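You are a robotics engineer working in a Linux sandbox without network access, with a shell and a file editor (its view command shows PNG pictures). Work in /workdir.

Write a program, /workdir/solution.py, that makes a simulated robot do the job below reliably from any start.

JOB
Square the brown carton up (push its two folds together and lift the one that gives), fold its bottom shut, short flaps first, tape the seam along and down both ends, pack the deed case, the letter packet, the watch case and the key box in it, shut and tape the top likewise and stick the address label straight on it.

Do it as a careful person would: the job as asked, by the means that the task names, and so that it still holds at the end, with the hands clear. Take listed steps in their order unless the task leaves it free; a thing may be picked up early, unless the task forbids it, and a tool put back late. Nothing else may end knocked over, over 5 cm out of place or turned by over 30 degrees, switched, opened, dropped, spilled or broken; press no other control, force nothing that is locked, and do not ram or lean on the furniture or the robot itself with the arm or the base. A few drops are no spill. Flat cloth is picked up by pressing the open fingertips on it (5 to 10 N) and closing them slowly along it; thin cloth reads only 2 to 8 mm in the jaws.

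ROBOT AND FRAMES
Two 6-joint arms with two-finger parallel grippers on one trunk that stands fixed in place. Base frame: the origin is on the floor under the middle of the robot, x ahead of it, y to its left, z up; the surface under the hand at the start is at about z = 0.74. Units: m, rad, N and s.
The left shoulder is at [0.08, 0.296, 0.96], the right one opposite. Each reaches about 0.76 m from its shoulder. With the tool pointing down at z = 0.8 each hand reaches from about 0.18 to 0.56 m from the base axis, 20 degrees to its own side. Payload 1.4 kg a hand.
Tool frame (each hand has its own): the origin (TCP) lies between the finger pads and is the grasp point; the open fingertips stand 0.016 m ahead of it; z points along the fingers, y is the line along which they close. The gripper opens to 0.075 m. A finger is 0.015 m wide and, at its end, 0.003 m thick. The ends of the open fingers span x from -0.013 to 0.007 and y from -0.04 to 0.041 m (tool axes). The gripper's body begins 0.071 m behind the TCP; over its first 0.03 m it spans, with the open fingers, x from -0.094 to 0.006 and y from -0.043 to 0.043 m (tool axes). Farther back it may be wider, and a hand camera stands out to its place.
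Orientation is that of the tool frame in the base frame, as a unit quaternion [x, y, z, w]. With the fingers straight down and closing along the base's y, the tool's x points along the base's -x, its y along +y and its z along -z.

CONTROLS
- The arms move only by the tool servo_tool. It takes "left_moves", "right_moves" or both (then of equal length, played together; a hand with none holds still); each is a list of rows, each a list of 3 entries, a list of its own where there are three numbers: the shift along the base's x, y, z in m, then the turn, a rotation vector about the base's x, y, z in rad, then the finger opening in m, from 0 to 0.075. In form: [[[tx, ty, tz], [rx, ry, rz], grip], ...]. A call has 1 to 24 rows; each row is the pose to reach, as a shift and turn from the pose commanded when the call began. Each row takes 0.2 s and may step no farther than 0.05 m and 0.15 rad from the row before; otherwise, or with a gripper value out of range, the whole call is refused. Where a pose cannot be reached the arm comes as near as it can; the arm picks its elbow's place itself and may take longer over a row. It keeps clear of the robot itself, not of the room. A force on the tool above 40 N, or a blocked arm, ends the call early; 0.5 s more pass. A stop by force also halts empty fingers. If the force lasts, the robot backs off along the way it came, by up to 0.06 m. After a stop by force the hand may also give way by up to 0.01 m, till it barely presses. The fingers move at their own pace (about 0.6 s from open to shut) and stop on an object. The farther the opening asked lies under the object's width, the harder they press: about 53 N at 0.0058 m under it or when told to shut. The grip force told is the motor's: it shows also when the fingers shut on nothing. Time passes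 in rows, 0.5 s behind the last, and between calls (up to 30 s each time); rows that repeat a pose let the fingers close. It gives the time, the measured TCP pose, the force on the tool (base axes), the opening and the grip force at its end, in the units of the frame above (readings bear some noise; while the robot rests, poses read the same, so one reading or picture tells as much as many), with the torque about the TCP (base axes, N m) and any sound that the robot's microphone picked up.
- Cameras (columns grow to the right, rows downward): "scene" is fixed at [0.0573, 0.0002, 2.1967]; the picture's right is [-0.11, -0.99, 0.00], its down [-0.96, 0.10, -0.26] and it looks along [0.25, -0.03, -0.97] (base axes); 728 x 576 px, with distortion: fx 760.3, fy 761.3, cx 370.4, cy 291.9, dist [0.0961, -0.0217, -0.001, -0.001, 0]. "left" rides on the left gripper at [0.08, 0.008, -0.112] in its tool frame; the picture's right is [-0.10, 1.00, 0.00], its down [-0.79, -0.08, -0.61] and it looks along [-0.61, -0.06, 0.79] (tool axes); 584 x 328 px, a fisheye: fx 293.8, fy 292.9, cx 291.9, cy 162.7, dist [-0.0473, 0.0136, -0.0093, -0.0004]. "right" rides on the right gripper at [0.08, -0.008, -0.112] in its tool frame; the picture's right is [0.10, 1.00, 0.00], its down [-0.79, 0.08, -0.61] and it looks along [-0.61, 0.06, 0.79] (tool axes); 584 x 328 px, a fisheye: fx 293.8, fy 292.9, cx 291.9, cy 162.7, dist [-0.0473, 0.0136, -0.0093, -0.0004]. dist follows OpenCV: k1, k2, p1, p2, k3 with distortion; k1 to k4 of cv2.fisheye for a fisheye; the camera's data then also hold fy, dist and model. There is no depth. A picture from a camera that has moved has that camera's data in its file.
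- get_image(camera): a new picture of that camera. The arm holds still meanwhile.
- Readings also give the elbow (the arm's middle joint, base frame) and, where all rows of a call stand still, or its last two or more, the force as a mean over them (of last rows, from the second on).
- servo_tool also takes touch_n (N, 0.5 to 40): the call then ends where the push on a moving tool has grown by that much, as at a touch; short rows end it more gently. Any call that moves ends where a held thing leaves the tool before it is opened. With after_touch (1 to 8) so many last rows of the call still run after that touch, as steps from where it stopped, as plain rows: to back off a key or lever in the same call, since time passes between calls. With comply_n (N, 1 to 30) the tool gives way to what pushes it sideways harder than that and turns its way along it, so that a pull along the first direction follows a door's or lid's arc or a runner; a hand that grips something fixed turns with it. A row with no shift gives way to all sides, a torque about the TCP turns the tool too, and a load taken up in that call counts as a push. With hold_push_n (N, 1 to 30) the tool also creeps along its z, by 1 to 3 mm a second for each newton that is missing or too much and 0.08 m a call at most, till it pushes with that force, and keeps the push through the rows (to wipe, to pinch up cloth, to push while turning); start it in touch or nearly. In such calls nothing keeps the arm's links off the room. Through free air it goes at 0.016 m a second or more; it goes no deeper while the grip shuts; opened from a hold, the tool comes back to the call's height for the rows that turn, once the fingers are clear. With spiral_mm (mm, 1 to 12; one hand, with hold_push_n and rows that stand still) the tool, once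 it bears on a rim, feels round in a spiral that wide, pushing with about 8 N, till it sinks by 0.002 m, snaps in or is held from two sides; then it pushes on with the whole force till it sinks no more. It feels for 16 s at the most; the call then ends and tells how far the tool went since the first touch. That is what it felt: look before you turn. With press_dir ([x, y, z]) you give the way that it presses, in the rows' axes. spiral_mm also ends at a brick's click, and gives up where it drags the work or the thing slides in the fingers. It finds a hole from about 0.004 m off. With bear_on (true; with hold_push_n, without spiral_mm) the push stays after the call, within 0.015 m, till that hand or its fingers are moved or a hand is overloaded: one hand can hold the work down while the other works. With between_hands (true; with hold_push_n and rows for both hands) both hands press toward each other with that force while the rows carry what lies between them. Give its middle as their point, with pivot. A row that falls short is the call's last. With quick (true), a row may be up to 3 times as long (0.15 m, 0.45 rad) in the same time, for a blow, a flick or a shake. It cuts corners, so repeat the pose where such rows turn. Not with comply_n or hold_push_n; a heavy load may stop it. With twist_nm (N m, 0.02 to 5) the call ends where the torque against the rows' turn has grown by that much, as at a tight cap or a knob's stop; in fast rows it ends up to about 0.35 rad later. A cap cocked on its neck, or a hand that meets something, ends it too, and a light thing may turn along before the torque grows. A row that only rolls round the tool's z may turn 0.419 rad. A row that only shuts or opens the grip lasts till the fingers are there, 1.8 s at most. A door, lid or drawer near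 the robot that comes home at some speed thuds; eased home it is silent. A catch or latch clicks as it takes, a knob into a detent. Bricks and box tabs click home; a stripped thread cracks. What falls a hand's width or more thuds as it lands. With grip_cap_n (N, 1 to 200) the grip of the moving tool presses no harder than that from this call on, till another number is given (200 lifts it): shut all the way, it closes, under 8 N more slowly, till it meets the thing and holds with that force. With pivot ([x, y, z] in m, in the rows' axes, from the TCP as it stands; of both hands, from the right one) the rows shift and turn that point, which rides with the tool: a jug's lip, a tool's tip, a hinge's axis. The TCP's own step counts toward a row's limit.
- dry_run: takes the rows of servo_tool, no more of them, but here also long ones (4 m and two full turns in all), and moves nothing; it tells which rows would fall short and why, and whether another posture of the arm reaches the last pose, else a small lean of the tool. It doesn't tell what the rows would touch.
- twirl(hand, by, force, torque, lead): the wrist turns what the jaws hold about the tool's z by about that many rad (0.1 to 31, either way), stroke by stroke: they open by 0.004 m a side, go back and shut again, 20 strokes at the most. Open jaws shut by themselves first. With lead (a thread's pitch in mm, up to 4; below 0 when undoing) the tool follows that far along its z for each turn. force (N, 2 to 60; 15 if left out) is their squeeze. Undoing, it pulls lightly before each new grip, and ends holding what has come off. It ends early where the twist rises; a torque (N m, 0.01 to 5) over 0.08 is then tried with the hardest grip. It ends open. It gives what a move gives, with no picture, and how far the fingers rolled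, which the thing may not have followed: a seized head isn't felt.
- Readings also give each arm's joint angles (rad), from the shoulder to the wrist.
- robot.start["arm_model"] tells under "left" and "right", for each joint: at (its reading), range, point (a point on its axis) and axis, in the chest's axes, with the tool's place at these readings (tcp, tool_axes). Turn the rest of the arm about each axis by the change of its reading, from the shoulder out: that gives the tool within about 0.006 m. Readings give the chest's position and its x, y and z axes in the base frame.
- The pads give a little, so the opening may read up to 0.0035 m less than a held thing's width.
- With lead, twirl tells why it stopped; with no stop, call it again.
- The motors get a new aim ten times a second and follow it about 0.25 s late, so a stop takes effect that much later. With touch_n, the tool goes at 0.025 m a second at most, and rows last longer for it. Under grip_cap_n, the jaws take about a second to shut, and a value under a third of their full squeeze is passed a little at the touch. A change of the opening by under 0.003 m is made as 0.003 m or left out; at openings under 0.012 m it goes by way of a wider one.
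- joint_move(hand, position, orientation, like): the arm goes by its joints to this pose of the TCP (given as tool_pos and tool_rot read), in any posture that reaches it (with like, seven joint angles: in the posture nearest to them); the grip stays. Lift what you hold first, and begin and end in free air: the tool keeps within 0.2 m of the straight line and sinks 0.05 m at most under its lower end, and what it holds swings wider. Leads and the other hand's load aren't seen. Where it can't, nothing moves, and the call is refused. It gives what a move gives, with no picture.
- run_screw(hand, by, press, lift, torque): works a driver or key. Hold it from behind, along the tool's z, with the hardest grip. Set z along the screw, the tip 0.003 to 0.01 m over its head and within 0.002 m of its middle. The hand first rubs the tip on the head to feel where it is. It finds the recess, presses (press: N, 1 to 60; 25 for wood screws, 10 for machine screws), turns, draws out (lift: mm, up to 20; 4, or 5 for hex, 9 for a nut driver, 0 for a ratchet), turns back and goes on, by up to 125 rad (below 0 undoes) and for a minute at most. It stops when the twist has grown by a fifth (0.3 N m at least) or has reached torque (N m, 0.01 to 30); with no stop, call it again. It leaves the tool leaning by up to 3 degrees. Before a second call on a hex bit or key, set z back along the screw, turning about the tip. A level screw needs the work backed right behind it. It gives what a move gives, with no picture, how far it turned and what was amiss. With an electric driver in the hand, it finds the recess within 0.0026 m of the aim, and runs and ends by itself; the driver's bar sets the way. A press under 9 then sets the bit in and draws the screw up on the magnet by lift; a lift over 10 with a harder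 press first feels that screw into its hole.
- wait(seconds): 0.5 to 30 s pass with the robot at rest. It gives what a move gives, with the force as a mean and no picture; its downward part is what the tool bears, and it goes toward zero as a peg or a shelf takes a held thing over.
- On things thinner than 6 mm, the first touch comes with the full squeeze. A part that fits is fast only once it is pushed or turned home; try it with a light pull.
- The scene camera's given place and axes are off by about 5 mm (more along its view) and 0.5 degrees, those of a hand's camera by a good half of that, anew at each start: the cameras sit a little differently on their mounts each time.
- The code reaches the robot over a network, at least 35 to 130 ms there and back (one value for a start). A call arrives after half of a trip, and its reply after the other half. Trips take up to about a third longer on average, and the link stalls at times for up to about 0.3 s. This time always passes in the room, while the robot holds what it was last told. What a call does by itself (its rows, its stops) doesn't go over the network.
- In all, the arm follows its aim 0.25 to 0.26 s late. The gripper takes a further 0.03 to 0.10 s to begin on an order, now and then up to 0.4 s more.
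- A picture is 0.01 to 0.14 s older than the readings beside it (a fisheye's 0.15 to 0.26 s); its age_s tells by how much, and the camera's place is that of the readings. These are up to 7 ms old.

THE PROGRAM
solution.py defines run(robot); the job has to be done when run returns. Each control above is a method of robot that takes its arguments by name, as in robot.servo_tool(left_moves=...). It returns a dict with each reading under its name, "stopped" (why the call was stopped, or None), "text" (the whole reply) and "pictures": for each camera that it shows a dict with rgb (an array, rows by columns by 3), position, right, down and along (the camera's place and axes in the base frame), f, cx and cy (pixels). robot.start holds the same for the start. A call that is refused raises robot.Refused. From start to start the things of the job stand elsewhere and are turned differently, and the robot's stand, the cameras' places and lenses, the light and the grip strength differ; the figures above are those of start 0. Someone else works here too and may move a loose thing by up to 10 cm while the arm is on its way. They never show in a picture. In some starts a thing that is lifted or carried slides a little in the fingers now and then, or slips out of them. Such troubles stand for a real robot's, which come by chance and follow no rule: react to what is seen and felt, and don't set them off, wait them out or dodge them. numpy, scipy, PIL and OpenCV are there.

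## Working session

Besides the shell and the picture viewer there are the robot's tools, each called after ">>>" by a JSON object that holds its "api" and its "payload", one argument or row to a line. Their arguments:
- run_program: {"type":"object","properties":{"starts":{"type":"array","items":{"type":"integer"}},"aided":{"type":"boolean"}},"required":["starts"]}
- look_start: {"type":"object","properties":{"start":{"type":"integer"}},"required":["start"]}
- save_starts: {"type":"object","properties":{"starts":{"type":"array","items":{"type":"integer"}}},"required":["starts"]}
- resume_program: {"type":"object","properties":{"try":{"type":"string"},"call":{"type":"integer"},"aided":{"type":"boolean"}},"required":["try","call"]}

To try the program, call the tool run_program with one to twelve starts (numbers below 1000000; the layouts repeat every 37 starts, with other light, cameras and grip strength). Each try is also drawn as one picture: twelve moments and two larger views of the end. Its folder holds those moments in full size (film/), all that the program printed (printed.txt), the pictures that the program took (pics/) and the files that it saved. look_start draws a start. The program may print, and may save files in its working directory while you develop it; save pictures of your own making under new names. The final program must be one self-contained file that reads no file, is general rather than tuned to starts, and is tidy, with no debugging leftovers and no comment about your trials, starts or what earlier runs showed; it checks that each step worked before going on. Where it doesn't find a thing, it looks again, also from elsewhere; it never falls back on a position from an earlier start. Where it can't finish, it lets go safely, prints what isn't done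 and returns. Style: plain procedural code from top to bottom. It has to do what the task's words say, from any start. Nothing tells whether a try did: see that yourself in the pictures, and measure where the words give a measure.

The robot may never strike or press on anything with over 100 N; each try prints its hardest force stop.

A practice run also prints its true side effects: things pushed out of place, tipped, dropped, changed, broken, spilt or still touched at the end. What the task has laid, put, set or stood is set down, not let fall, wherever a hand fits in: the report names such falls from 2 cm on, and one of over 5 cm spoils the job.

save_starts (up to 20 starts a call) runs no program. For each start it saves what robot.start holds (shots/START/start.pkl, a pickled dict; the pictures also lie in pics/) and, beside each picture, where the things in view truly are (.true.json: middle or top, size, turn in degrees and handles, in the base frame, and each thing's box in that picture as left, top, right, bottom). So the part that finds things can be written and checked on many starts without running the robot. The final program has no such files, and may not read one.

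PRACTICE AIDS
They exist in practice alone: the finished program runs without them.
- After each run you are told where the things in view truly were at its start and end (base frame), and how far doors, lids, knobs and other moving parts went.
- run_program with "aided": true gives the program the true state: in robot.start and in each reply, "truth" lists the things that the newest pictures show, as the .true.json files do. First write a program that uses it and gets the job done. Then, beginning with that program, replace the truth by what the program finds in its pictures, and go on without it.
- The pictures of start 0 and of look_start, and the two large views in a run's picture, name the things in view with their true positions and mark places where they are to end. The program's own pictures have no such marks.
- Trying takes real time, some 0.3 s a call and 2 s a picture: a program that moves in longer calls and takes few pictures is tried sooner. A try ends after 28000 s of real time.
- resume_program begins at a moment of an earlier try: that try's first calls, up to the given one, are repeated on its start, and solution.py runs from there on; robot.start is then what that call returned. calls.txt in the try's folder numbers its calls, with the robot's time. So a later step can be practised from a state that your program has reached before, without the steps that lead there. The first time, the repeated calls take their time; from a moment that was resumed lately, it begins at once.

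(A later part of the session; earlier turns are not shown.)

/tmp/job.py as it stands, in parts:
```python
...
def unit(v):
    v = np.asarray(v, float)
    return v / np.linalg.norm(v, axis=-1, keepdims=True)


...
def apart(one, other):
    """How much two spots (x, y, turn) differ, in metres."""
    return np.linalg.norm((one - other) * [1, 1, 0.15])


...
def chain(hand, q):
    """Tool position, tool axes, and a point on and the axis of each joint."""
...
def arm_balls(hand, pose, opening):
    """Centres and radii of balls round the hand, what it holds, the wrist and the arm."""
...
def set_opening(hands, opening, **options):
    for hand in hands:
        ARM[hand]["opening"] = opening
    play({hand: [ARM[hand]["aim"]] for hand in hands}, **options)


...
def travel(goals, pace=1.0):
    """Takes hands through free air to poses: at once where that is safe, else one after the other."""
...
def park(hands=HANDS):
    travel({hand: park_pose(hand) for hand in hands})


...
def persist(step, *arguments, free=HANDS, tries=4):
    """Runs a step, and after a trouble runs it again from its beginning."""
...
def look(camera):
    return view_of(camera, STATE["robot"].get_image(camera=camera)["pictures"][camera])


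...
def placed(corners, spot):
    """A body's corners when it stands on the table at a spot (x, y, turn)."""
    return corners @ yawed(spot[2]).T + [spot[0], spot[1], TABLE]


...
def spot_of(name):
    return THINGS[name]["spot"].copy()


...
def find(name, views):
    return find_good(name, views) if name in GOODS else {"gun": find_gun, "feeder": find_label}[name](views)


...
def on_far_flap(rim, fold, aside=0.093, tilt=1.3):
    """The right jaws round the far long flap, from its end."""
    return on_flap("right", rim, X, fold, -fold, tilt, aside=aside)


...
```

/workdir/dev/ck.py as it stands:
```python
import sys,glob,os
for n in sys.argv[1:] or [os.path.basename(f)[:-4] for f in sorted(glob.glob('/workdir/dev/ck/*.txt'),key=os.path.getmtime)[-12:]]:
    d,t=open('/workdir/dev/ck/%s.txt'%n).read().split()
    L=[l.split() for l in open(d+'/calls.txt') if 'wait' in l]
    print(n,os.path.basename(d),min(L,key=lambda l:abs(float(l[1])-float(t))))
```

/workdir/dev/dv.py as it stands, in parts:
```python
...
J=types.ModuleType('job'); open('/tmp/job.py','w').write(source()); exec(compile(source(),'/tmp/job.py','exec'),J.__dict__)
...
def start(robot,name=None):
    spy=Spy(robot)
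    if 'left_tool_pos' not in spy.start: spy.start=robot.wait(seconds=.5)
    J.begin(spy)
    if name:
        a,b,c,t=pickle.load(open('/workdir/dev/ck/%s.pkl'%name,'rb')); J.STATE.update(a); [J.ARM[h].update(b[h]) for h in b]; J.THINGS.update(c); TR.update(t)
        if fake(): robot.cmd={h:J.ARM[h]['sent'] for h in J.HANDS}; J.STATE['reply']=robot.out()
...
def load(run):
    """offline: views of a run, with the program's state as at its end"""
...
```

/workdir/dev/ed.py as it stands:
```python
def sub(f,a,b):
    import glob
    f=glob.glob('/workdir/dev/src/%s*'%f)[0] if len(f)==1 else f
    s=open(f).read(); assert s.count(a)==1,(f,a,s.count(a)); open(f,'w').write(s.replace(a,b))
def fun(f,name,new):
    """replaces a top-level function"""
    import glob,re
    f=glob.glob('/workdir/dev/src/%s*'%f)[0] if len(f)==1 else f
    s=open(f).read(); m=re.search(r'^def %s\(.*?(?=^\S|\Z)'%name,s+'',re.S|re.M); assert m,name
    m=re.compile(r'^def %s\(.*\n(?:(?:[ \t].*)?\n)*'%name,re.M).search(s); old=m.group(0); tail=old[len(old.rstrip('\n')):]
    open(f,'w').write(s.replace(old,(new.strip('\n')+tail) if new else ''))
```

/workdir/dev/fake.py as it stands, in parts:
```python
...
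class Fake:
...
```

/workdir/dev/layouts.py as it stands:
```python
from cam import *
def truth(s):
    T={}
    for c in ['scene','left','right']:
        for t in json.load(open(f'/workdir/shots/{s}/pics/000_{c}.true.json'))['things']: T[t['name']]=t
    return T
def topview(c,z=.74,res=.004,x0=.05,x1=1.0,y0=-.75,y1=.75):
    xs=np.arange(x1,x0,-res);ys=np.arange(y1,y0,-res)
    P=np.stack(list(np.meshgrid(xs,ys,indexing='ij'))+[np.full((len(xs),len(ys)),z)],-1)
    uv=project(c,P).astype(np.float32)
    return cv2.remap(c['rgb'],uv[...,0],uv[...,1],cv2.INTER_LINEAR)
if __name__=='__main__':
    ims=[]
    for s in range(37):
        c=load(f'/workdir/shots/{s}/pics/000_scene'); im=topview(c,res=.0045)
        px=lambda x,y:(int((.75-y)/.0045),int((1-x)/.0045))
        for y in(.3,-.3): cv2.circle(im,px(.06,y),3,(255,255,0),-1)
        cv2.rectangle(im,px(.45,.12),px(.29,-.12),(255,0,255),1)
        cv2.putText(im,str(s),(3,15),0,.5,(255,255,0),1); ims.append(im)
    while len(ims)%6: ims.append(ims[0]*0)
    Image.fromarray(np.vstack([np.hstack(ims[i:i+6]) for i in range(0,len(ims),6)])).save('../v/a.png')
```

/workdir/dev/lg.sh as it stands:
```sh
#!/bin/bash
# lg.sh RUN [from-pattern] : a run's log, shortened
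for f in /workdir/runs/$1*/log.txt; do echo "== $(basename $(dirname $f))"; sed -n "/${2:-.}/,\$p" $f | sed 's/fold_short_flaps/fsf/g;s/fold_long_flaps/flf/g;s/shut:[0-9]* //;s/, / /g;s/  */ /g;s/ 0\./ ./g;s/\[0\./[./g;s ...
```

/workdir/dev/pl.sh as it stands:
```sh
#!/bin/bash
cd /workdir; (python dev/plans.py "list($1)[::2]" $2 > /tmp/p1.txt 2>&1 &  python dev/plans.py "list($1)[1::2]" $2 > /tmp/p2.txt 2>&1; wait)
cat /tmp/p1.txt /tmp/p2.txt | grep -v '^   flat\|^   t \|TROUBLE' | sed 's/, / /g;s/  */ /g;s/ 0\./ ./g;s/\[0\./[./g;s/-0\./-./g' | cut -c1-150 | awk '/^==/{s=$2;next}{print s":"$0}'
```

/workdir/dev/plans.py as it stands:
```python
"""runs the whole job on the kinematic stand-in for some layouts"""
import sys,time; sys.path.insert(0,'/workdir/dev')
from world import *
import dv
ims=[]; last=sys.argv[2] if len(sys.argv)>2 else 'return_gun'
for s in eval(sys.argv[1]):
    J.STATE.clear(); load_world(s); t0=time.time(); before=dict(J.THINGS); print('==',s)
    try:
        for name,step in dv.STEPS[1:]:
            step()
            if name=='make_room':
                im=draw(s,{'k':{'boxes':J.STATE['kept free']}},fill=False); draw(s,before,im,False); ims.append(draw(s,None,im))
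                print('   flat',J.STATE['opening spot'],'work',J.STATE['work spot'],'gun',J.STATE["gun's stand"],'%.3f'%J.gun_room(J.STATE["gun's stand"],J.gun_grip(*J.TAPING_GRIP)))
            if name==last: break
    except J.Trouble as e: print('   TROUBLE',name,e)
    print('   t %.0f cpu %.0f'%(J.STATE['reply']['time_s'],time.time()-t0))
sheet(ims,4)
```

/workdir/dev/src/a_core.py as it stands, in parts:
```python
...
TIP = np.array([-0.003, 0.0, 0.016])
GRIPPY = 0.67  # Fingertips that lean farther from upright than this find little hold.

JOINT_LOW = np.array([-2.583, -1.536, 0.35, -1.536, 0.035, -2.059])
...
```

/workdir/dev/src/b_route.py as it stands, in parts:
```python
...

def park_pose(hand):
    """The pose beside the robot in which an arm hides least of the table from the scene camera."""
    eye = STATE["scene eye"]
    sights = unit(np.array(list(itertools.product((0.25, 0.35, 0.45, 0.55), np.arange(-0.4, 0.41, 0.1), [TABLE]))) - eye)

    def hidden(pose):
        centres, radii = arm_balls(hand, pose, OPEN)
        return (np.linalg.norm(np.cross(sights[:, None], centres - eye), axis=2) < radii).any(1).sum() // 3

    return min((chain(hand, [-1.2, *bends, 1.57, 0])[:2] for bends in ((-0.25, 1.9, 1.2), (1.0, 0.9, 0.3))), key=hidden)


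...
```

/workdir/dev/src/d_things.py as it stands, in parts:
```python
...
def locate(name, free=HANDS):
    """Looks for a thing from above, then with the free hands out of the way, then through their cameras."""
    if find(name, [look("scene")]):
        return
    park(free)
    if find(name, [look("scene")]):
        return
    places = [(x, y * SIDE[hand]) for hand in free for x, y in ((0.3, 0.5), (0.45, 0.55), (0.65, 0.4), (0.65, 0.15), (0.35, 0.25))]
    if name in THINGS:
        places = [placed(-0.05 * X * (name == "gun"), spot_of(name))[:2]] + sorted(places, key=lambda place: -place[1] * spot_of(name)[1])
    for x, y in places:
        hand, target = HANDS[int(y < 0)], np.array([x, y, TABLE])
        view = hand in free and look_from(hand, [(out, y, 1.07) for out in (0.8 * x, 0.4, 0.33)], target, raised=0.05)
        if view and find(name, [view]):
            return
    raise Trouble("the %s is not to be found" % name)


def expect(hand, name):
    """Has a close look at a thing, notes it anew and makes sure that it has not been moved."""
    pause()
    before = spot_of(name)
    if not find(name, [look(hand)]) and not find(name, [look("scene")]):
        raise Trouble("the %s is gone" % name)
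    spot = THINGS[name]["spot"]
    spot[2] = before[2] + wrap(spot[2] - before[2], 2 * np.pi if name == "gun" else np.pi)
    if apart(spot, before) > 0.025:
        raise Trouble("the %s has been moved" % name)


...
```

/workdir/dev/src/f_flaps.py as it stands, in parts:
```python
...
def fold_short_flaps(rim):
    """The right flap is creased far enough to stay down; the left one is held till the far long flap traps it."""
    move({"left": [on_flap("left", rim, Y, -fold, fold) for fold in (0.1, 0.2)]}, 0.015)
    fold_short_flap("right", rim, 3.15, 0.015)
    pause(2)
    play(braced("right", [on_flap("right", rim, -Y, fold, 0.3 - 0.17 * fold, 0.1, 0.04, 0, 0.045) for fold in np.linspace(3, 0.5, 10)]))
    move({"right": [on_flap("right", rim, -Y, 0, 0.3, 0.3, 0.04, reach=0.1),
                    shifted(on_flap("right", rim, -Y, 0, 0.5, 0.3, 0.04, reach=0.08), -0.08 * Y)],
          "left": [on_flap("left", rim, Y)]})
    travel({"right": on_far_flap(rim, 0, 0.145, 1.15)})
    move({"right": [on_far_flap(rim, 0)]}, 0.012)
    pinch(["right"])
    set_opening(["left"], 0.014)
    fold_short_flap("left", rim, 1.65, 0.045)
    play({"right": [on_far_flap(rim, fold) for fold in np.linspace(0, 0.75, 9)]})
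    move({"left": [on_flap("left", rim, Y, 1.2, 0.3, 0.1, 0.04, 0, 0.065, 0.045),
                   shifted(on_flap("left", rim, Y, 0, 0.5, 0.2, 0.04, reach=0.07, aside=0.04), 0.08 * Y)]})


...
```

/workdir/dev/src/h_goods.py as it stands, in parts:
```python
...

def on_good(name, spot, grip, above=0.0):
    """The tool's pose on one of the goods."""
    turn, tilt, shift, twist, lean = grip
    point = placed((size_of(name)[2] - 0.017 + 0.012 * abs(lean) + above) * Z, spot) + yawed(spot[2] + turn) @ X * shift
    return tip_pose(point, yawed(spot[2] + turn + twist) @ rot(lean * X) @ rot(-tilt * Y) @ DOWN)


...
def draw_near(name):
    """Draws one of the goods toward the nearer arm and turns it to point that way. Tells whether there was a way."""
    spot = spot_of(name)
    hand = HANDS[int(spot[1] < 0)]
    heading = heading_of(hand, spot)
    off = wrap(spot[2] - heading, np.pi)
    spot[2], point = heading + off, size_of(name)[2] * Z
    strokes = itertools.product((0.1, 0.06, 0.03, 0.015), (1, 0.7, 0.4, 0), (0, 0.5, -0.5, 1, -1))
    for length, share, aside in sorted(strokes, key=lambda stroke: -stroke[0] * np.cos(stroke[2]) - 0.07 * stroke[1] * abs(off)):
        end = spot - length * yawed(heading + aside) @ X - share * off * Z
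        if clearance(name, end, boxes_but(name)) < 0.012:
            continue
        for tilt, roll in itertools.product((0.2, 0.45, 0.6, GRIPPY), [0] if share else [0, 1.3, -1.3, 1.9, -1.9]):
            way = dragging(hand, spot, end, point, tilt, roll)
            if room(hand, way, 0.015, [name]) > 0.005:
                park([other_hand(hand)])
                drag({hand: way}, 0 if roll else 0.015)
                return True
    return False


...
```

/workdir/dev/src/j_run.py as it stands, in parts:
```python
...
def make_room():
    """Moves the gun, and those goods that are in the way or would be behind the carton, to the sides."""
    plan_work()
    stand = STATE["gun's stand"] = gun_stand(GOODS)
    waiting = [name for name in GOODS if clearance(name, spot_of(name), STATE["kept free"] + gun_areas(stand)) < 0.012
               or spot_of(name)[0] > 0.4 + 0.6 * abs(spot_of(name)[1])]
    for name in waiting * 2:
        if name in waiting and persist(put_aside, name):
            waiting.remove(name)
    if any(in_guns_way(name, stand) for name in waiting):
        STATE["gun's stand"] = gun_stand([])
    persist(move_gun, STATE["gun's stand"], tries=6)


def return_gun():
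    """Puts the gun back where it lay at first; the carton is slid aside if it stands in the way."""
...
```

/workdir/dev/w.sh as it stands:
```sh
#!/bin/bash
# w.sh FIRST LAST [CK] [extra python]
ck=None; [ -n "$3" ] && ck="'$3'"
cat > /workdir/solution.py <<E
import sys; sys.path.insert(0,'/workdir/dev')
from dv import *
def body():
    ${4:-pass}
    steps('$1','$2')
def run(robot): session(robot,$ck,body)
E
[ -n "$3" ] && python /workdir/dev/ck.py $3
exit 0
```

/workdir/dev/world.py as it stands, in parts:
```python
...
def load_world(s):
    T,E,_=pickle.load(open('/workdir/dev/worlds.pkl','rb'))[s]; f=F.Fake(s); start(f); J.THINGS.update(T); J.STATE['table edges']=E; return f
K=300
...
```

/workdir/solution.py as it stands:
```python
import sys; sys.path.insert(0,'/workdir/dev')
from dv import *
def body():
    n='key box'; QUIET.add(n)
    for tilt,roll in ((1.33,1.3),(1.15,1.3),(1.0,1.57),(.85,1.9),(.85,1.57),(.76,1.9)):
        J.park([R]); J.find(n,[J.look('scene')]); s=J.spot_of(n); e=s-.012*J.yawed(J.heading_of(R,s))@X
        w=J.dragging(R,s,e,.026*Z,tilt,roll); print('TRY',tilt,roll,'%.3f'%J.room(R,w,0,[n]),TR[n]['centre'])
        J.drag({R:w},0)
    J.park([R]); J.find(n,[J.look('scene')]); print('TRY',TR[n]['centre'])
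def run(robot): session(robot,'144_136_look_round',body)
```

>>> {"api": "resume_program", "payload": {
  "try": "144_start136",
  "call": 54,
  "aided": true
}}

```text
start 136: the program ran to its end; ended at 167 s after 34 calls; force stops 0; side effects: none; picture: runs/146_start136/film.png
truly, at the start (base frame, m): brown carton middle [0.491, 0.038, 0.742], turned -88.0 degrees; deed case middle [0.61, -0.494, 0.758], turned 108.0 degrees; brown carton inside top [0.446, 0.036, 0.823], turned -88.0 degrees; letter packet middle [0.445, 0.342, 0.752], turned 67.0 degrees; watch case middle [0.652, 0.45, 0.756], turned 148.0 degrees; key box middle [0.713, -0.055, 0.753], turned -74.0 degrees; address label middle [0.656, 0.273, 0.815], turned -100.0 degrees; brown carton right bottom flap middle [0.41, -0.165, 0.745], turned to -0.0 degrees (shut 90.0, open 0.0); brown carton back bottom flap middle [0.405, -0.125, 0.751], turned to 0.0 degrees (shut 90.0, open 0.0); red tape gun middle [0.606, -0.308, 0.769], turned 5.0 degrees; brown carton back wall middle [0.496, -0.122, 0.751], turned to 178.0 degrees (shut 90.0, open 0.0)
truly, at the end (base frame, m): brown carton middle [0.483, 0.035, 0.742], turned -89.0 degrees; deed case middle [0.61, -0.494, 0.758], turned 108.0 degrees; brown carton inside top [0.439, 0.034, 0.824], turned -89.0 degrees; letter packet middle [0.445, 0.342, 0.752], turned 67.0 degrees; watch case middle [0.652, 0.45, 0.756], turned 148.0 degrees; key box middle [0.687, -0.063, 0.753], turned -70.0 degrees; address label middle [0.656, 0.273, 0.815], turned -100.0 degrees
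truly, parts that move: brown carton right bottom flap turns from 90 (shut) to 0 (open) degrees: -0 at the start, -0 to 0.1 on the way, 0.1 at the end; brown carton back bottom flap turns from 90 (shut) to 0 (open) degrees: 0 at the start, 0 to 0 on the way, 0 at the end; brown carton back wall turns from 90 (shut) to 0 (open) degrees: 178 at the start, 178 to 178 on the way, 178 at the end; brown carton left bottom flap turns from 90 (shut) to 0 (open) degrees: 0 at the start, 0 to 0 on the way, 0 at the end; brown carton left wall turns from 90 (shut) to 0 (open) degrees: 2 at the start, 2 to 2 on the way, 2 at the end; brown carton front bottom flap turns from 90 (shut) to 0 (open) degrees: 0 at the start, 0 to 0 on the way, 0 at the end; brown carton left top flap turns from 90 (shut) to 0 (open) degrees: 0 at the start, 0 to 0 on the way, -0 at the end; brown carton front top flap turns from 90 (shut) to 0 (open) degrees: 0 at the start, 0 to 0 on the way, 0 at the end
# END t167
```

```bash
cd /workdir && dev/lg.sh 146 . 120
```

```text
== 146_start136
 find key box scene [ .723 -.056 -1.293] .99 err (array([10. -1.]) 0)
TRY 1.33 1.3 .000 [.713 -.055 .753]
 find key box scene [ .724 -.056 -1.292] 1.00 err (array([11. -1.]) 0)
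TRY 1.15 1.3 .020 [.713 -.055 .753]
 find key box scene [ .717 -.058 -1.25 ] 1.00 err (array([11. -1.]) -1)
TRY 1.0 1.57 .031 [.706 -.057 .753]
 find key box scene [ .711 -.06 -1.241] 1.00 err (array([11. -2.]) 0)
TRY .85 1.9 .025 [.7 -.058 .753]
 find key box scene [ .704 -.062 -1.218] 1.00 err (array([10. -1.]) 0)
TRY .85 1.57 .033 [.694 -.061 .753]
 find key box scene [ .703 -.062 -1.223] 1.00 err (array([11. -1.]) 0)
TRY .76 1.9 .025 [.692 -.061 .753]
 find key box scene [ .697 -.064 -1.228] 1.00 err (array([10. -1.]) 0)
TRY [.687 -.063 .753]
# END t167
```

```bash
cd /workdir && python - <<'E'
import sys; sys.path.insert(0,'dev')
from ed import *
fun('b','park_pose','''
def hidden_by(hand, pose, points):
    """How many of some points an arm hides from the scene camera."""
    eye, (centres, radii) = STATE["scene eye"], arm_balls(hand, pose, OPEN)
    return (np.linalg.norm(np.cross(unit(points - eye)[:, None], centres - eye), axis=2) < radii).any(1).sum()


def park_pose(hand):
    """The pose beside the robot in which an arm hides least of the table."""
    points = np.array(list(itertools.product((0.25, 0.35, 0.45, 0.55), np.arange(-0.4, 0.41, 0.1), [TABLE])))
    return min((chain(hand, [-1.2, *bends, 1.57, 0])[:2] for bends in ((-0.25, 1.9, 1.2), (1.0, 0.9, 0.3))),
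               key=lambda pose: hidden_by(hand, pose, points) // 3)
''')
sub('d','''    if find(name, [look("scene")]):
        return
    park(free)
''','''    if STATE.pop("seen from close", None) == name:
        return
    if find(name, [look("scene")]):
        if not any(hidden_by(hand, ARM[hand]["aim"], placed(THINGS[name]["body"], spot_of(name))) for hand in free):
            return
    park(free)
''')
sub('d','''    if not find(name, [look(hand)]) and not find(name, [look("scene")]):
''','''    close = find(name, [look(hand)])
    if not close and not find(name, [look("scene")]):
''')
sub('d','''    if apart(spot, before) > 0.025:
''','''    if apart(spot, before) > 0.025:
        STATE["seen from close"] = close and name
''')
sub('f','''    travel({"right": on_far_flap(rim, 0, 0.145, 1.15)})
''','''    set_opening(["right"], OPEN)
    travel({"right": on_far_flap(rim, 0, 0.145, 1.15)})
''')
sub('h','''        for tilt, roll in itertools.product((0.2, 0.45, 0.6, GRIPPY), [0] if share else [0, 1.3, -1.3, 1.9, -1.9]):
''','''        for tilt, roll in [posture for posture in DRAWING_POSTURES if not share or not posture[1]]:
''')
sub('h','''

def on_good(''','''# Tilts and rolls of the tool at which the fingertips find hold on a thing's top; the later ones reach farther.
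DRAWING_POSTURES = [*itertools.product((0.2, 0.45, 0.6, 0.67), (0, 1.3, -1.3, 1.9, -1.9)),
                    (0.85, 1.9), (0.85, -1.9), (1.0, 1.57), (1.0, -1.57)]


def on_good(''')
sub('a','''GRIPPY = 0.67  # Fingertips that lean farther from upright than this find little hold.
''','')
E
grep -n GRIPPY dev/src/*.py; dev/w.sh make_room make_room 144_136_look_round
```

```text
144_136_look_round 144_start136 ['54', '73.5', 's', 'wait']
```

>>> {"api": "resume_program", "payload": {
  "try": "144_start136",
  "call": 54,
  "aided": true
}}

```text
start 136: the program ran to its end; ended at 174 s after 55 calls; force stops 0; side effects: none; picture: runs/147_start136/film.png
truly, at the start (base frame, m): brown carton middle [0.491, 0.038, 0.742], turned -88.0 degrees; deed case middle [0.61, -0.494, 0.758], turned 108.0 degrees; brown carton inside top [0.446, 0.036, 0.823], turned -88.0 degrees; letter packet middle [0.445, 0.342, 0.752], turned 67.0 degrees; watch case middle [0.652, 0.45, 0.756], turned 148.0 degrees; key box middle [0.713, -0.055, 0.753], turned -74.0 degrees; address label middle [0.656, 0.273, 0.815], turned -100.0 degrees; brown carton right bottom flap middle [0.41, -0.165, 0.745], turned to -0.0 degrees (shut 90.0, open 0.0); brown carton back bottom flap middle [0.405, -0.125, 0.751], turned to 0.0 degrees (shut 90.0, open 0.0); red tape gun middle [0.606, -0.308, 0.769], turned 5.0 degrees; brown carton back wall middle [0.496, -0.122, 0.751], turned to 178.0 degrees (shut 90.0, open 0.0)
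truly, at the end (base frame, m): deed case middle [0.61, -0.494, 0.758], turned 108.0 degrees; brown carton inside top [0.446, 0.036, 0.823], turned -88.0 degrees; letter packet middle [0.445, 0.342, 0.752], turned 67.0 degrees; watch case middle [0.652, 0.45, 0.756], turned 148.0 degrees; key box middle [0.676, -0.172, 0.753], turned -73.0 degrees; address label middle [0.656, 0.273, 0.815], turned -100.0 degrees; red tape gun middle [0.469, -0.526, 0.769], turned -102.0 degrees
truly, parts that move: brown carton right bottom flap turns from 90 (shut) to 0 (open) degrees: -0 at the start, -0 to -0 on the way, -0 at the end; brown carton back bottom flap turns from 90 (shut) to 0 (open) degrees: 0 at the start, 0 to 0 on the way, 0 at the end; brown carton back wall turns from 90 (shut) to 0 (open) degrees: 178 at the start, 178 to 178 on the way, 178 at the end; brown carton right wall turns from 90 (shut) to 0 (open) degrees: 2 at the start, 2 to 2 on the way, 2 at the end; brown carton right top flap turns from 90 (shut) to 0 (open) degrees: -0 at the start, -0 to -0 on the way, -0 at the end; brown carton back top flap turns from 90 (shut) to 0 (open) degrees: 0 at the start, 0 to 0 on the way, 0 at the end; brown carton front top flap turns from 90 (shut) to 0 (open) degrees: 0 at the start, 0 to 0 on the way, 0 at the end; brown carton left top flap turns from 90 (shut) to 0 (open) degrees: 0 at the start, 0 to 0 on the way, 0 at the end
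# END t174
```

```bash
cd /workdir && dev/lg.sh 147 . 150 | grep -i 'key\|WARN\|!!'
```

```text
 find key box scene [ .723 -.056 -1.294] .99 err (array([10. -1.]) 0)
 draw key box [ .723 -.056 -1.294] (array([-.022 -.098 . ]) (0.85 -1.9))
 find key box scene [ .705 -.148 -1.279] .91 err (array([10. -2.]) 0)
 find key box scene [ .706 -.147 -1.288] 1.00 err (array([11. -1.]) -1)
 draw key box [ .706 -.147 -1.288] (array([-.022 -.02 . ]) (0.6 1.3))
 find key box scene [ .691 -.162 -1.284] .96 err (array([11. -2.]) -1)
 find key box scene [ .691 -.161 -1.279] 1.00 err (array([11. -1.]) 0)
 draw key box [ .691 -.161 -1.279] (array([-.011 -.01 . ]) (0.45 -1.9))
 find key box scene None err False
 find key box scene [ .688 -.166 -1.283] 1.00 err (array([11. -1.]) -1)
 aside key box [ .723 -.056 -1.292] False
 find key box scene [ .688 -.166 -1.281] 1.00 err (array([11. -1.]) 0)
 draw key box [ .688 -.166 -1.281] (array([-.005 -.014 . ]) (0.45 -1.9))
 find key box scene None err False
 find key box scene [ .687 -.173 -1.272] 1.00 err (array([11. -1.]) 0)
 draw key box [ .687 -.173 -1.272] False
 aside key box [ .688 -.166 -1.283] False
```

```bash
cd /workdir && python - <<'E'
import sys; sys.path.insert(0,'dev')
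from ed import *
sub('j','''    persist(move_gun, STATE["gun's stand"], tries=6)
''','''    persist(move_gun, STATE["gun's stand"], tries=6)
    for name in waiting:
        persist(put_aside, name)
''')
sub('dev/world.py','''    T,E,_=pickle.load(open('/workdir/dev/worlds.pkl','rb'))[s]; f=F.Fake(s); start(f); J.THINGS.update(T); J.STATE['table edges']=E; return f''',
'''    T,E,_=pickle.load(open('/workdir/dev/worlds.pkl','rb'))[s%37]; f=F.Fake(s%37); start(f)
    if s>=37:
        r=np.random.default_rng(s); g=np.r_[r.normal([.008,.002],.005),0]; E=E+g[:2]+r.normal(0,.004,(2,2))
        for n,t in T.items():
            d=g+np.r_[r.normal(0,.002,2),0]; t['spot']=t['spot']+d; t['boxes']=[(b[0]+d,b[1],b[2]) for b in t['boxes']]
    J.THINGS.update(T); J.STATE['table edges']=E; return f''')
sub('dev/pl.sh',"\\|TROUBLE","")
E
time dev/pl.sh 'range(37,111)' | grep 'TROUB\|!!\|WARN\|Error\|False' | head -40
```

```text
39: WARN {('r' 'deed case'): (-.004 0 3)} make_room:2144 move_gun:1691 take_gun:1489
45: aside deed case [ .645 -.36 -3.054] False
45: aside deed case [ .645 -.36 -3.054] False
45: aside deed case [ .645 -.36 -3.054] False
71: draw key box [ .667 .18 -1.99 ] False
71: aside key box [ .667 .18 -1.99 ] False
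71: draw key box [ .667 .18 -1.99 ] False
71: aside key box [ .667 .18 -1.99 ] False
71: draw key box [ .667 .18 -1.99 ] False
71: aside key box [ .667 .18 -1.99 ] False
81: aside deed case [ .544 -.451 .244] False
81: aside deed case [ .544 -.451 .244] False
83: draw key box [ .663 -.028 2.723] False
83: aside key box [ .68 -.003 2.723] False
83: draw key box [ .663 -.028 2.723] False
83: aside key box [ .663 -.028 2.723] False
83: draw key box [ .663 -.028 2.723] False
83: aside key box [ .663 -.028 2.723] False
89: aside watch case [ .75 .252 -.908] False
89: draw watch case [.657 .311 .061] False
89: aside watch case [.657 .311 .061] False
89: draw watch case [.657 .311 .061] False
89: aside watch case [.657 .311 .061] False
99: draw key box [ .681 -.208 -1.292] False
99: aside key box [ .722 -.053 -1.292] False
99: draw key box [ .681 -.208 -1.292] False
99: aside key box [ .681 -.208 -1.292] False
99: aside key box [ .681 -.208 -1.292] False
52: aside watch case [ .75 .251 -.908] False
52: draw watch case [.658 .336 .06 ] False
52: aside watch case [.658 .336 .06 ] False
52: draw watch case [.658 .336 .06 ] False
52: aside watch case [.658 .336 .06 ] False
62: draw key box [ .674 -.213 -1.292] False
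62: aside key box [ .716 -.059 -1.292] False
62: draw key box [ .674 -.213 -1.292] False
62: aside key box [ .674 -.213 -1.292] False
82: aside deed case [ .659 -.352 -3.054] False
82: aside deed case [ .659 -.352 -3.054] False
82: aside deed case [ .659 -.352 -3.054] False
real	6m22.483s
user	12m15.979s
sys	0m0.289s
```

```bash
cd /workdir && cat /tmp/p1.txt /tmp/p2.txt | sed 's/, / /g;s/  */ /g;s/ 0\./ ./g;s/\[0\./[./g;s/-0\./-./g' | awk '/^==/{s=$2;next}{print s":"$0}' > /tmp/all.txt; grep -E '^(71|83|89|99|62|52):' /tmp/all.txt | grep 'draw\|take\|flat' | grep -v False | cut -c1-120; echo; grep take /tmp/all.txt | awk '$NF<0.003' | cut -c1-110| head -20; python dev/plans.py '[71,83,89,99]' make_room >/dev/null
```

```text
71: flat [.45 .05 . ] work [.405 . . ] gun [ .375 -.585 .7 ] .044
71: draw key box [ .667 .18 -1.99 ] (array([-.098 .019 -1.347]) (0.67 0))
83: draw key box [ .68 -.003 2.723] (array([-.018 -.024 . ]) (0.67 1.9))
83: flat [ .447 -.023 . ] work [.405 . . ] gun [ .425 -.535 .7 ] .035
83: draw key box [ .663 -.028 2.723] (array([-.015 -.099 . ]) (0.6 1.3))
83: draw key box [ .648 -.127 2.723] (array([-.071 -.071 . ]) (0.45 1.9))
89: draw watch case [ .75 .252 -.908] (array([-.048 .088 . ]) (0.67 1.9))
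89: draw watch case [ .702 .339 -.908] (array([-.03 -.002 .388]) (0.67 0))
89: draw watch case [ .672 .338 -.52 ] (array([-.015 -.026 .581]) (0.6 0))
89: flat [.45 .08 . ] work [.43 . . ] gun [ .5 -.435 1. ] .024
89: take key box l [ .567 .327 -3.124] [3.142 .2 .021 . .2 ] room .005 
99: draw key box [ .722 -.053 -1.292] (array([-.021 -.098 . ]) (0.85 -1.9))
99: draw key box [ .701 -.151 -1.292] (array([-.02 -.057 . ]) (0.6 1.3))
99: draw key box [ .681 -.208 -1.292] (array([-.041 -.091 .576]) (0.6 0))
99: flat [.45 .037 . ] work [.42 . . ] gun [ .45 -.485 1. ] .041
52: draw watch case [ .75 .251 -.908] (array([-.048 .088 . ]) (0.67 1.9))
52: draw watch case [ .703 .339 -.908] (array([-.03 -.002 .387]) (0.67 0))
52: draw watch case [ .673 .337 -.52 ] (array([-.015 -.001 .581]) (0.6 0))
52: flat [.45 .08 . ] work [.43 . . ] gun [ .5 -.435 1. ] .037
52: take key box l [ .57 .328 -3.124] [ 3.142 .2 .021 -.2 .2 ] room .006 
62: draw key box [ .716 -.059 -1.292] (array([-.022 -.098 . ]) (0.67 1.9))
62: draw key box [ .694 -.157 -1.292] (array([-.021 -.056 . ]) (0.6 1.3))
62: draw key box [ .674 -.213 -1.292] (array([-.042 -.091 1.002]) (0.67 0))
62: flat [.45 .031 . ] work [.412 . . ] gun [ .475 -.535 -1.95 ] .026
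```

View /workdir/v/a.png

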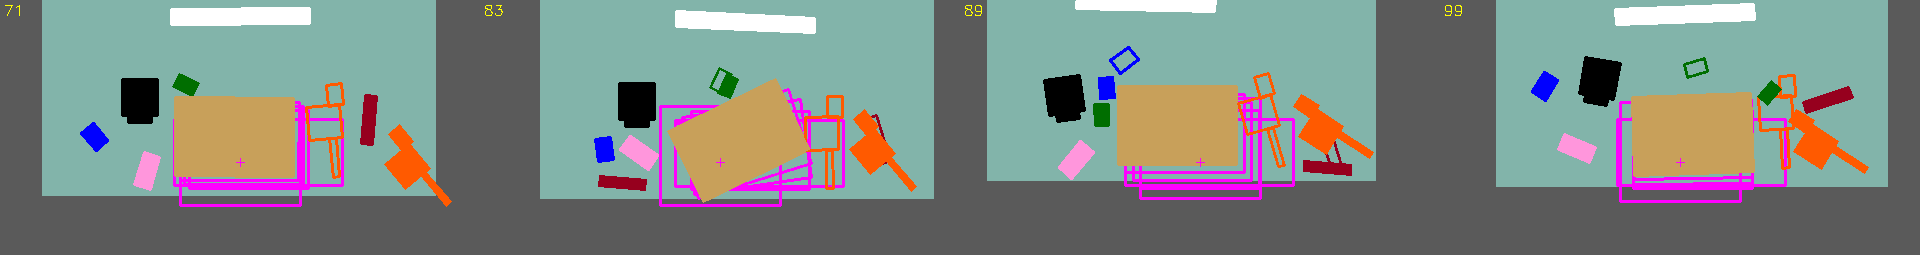

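```bash
cd /workdir && dev/w.sh look_round return_gun
```

```text
(no output)
```

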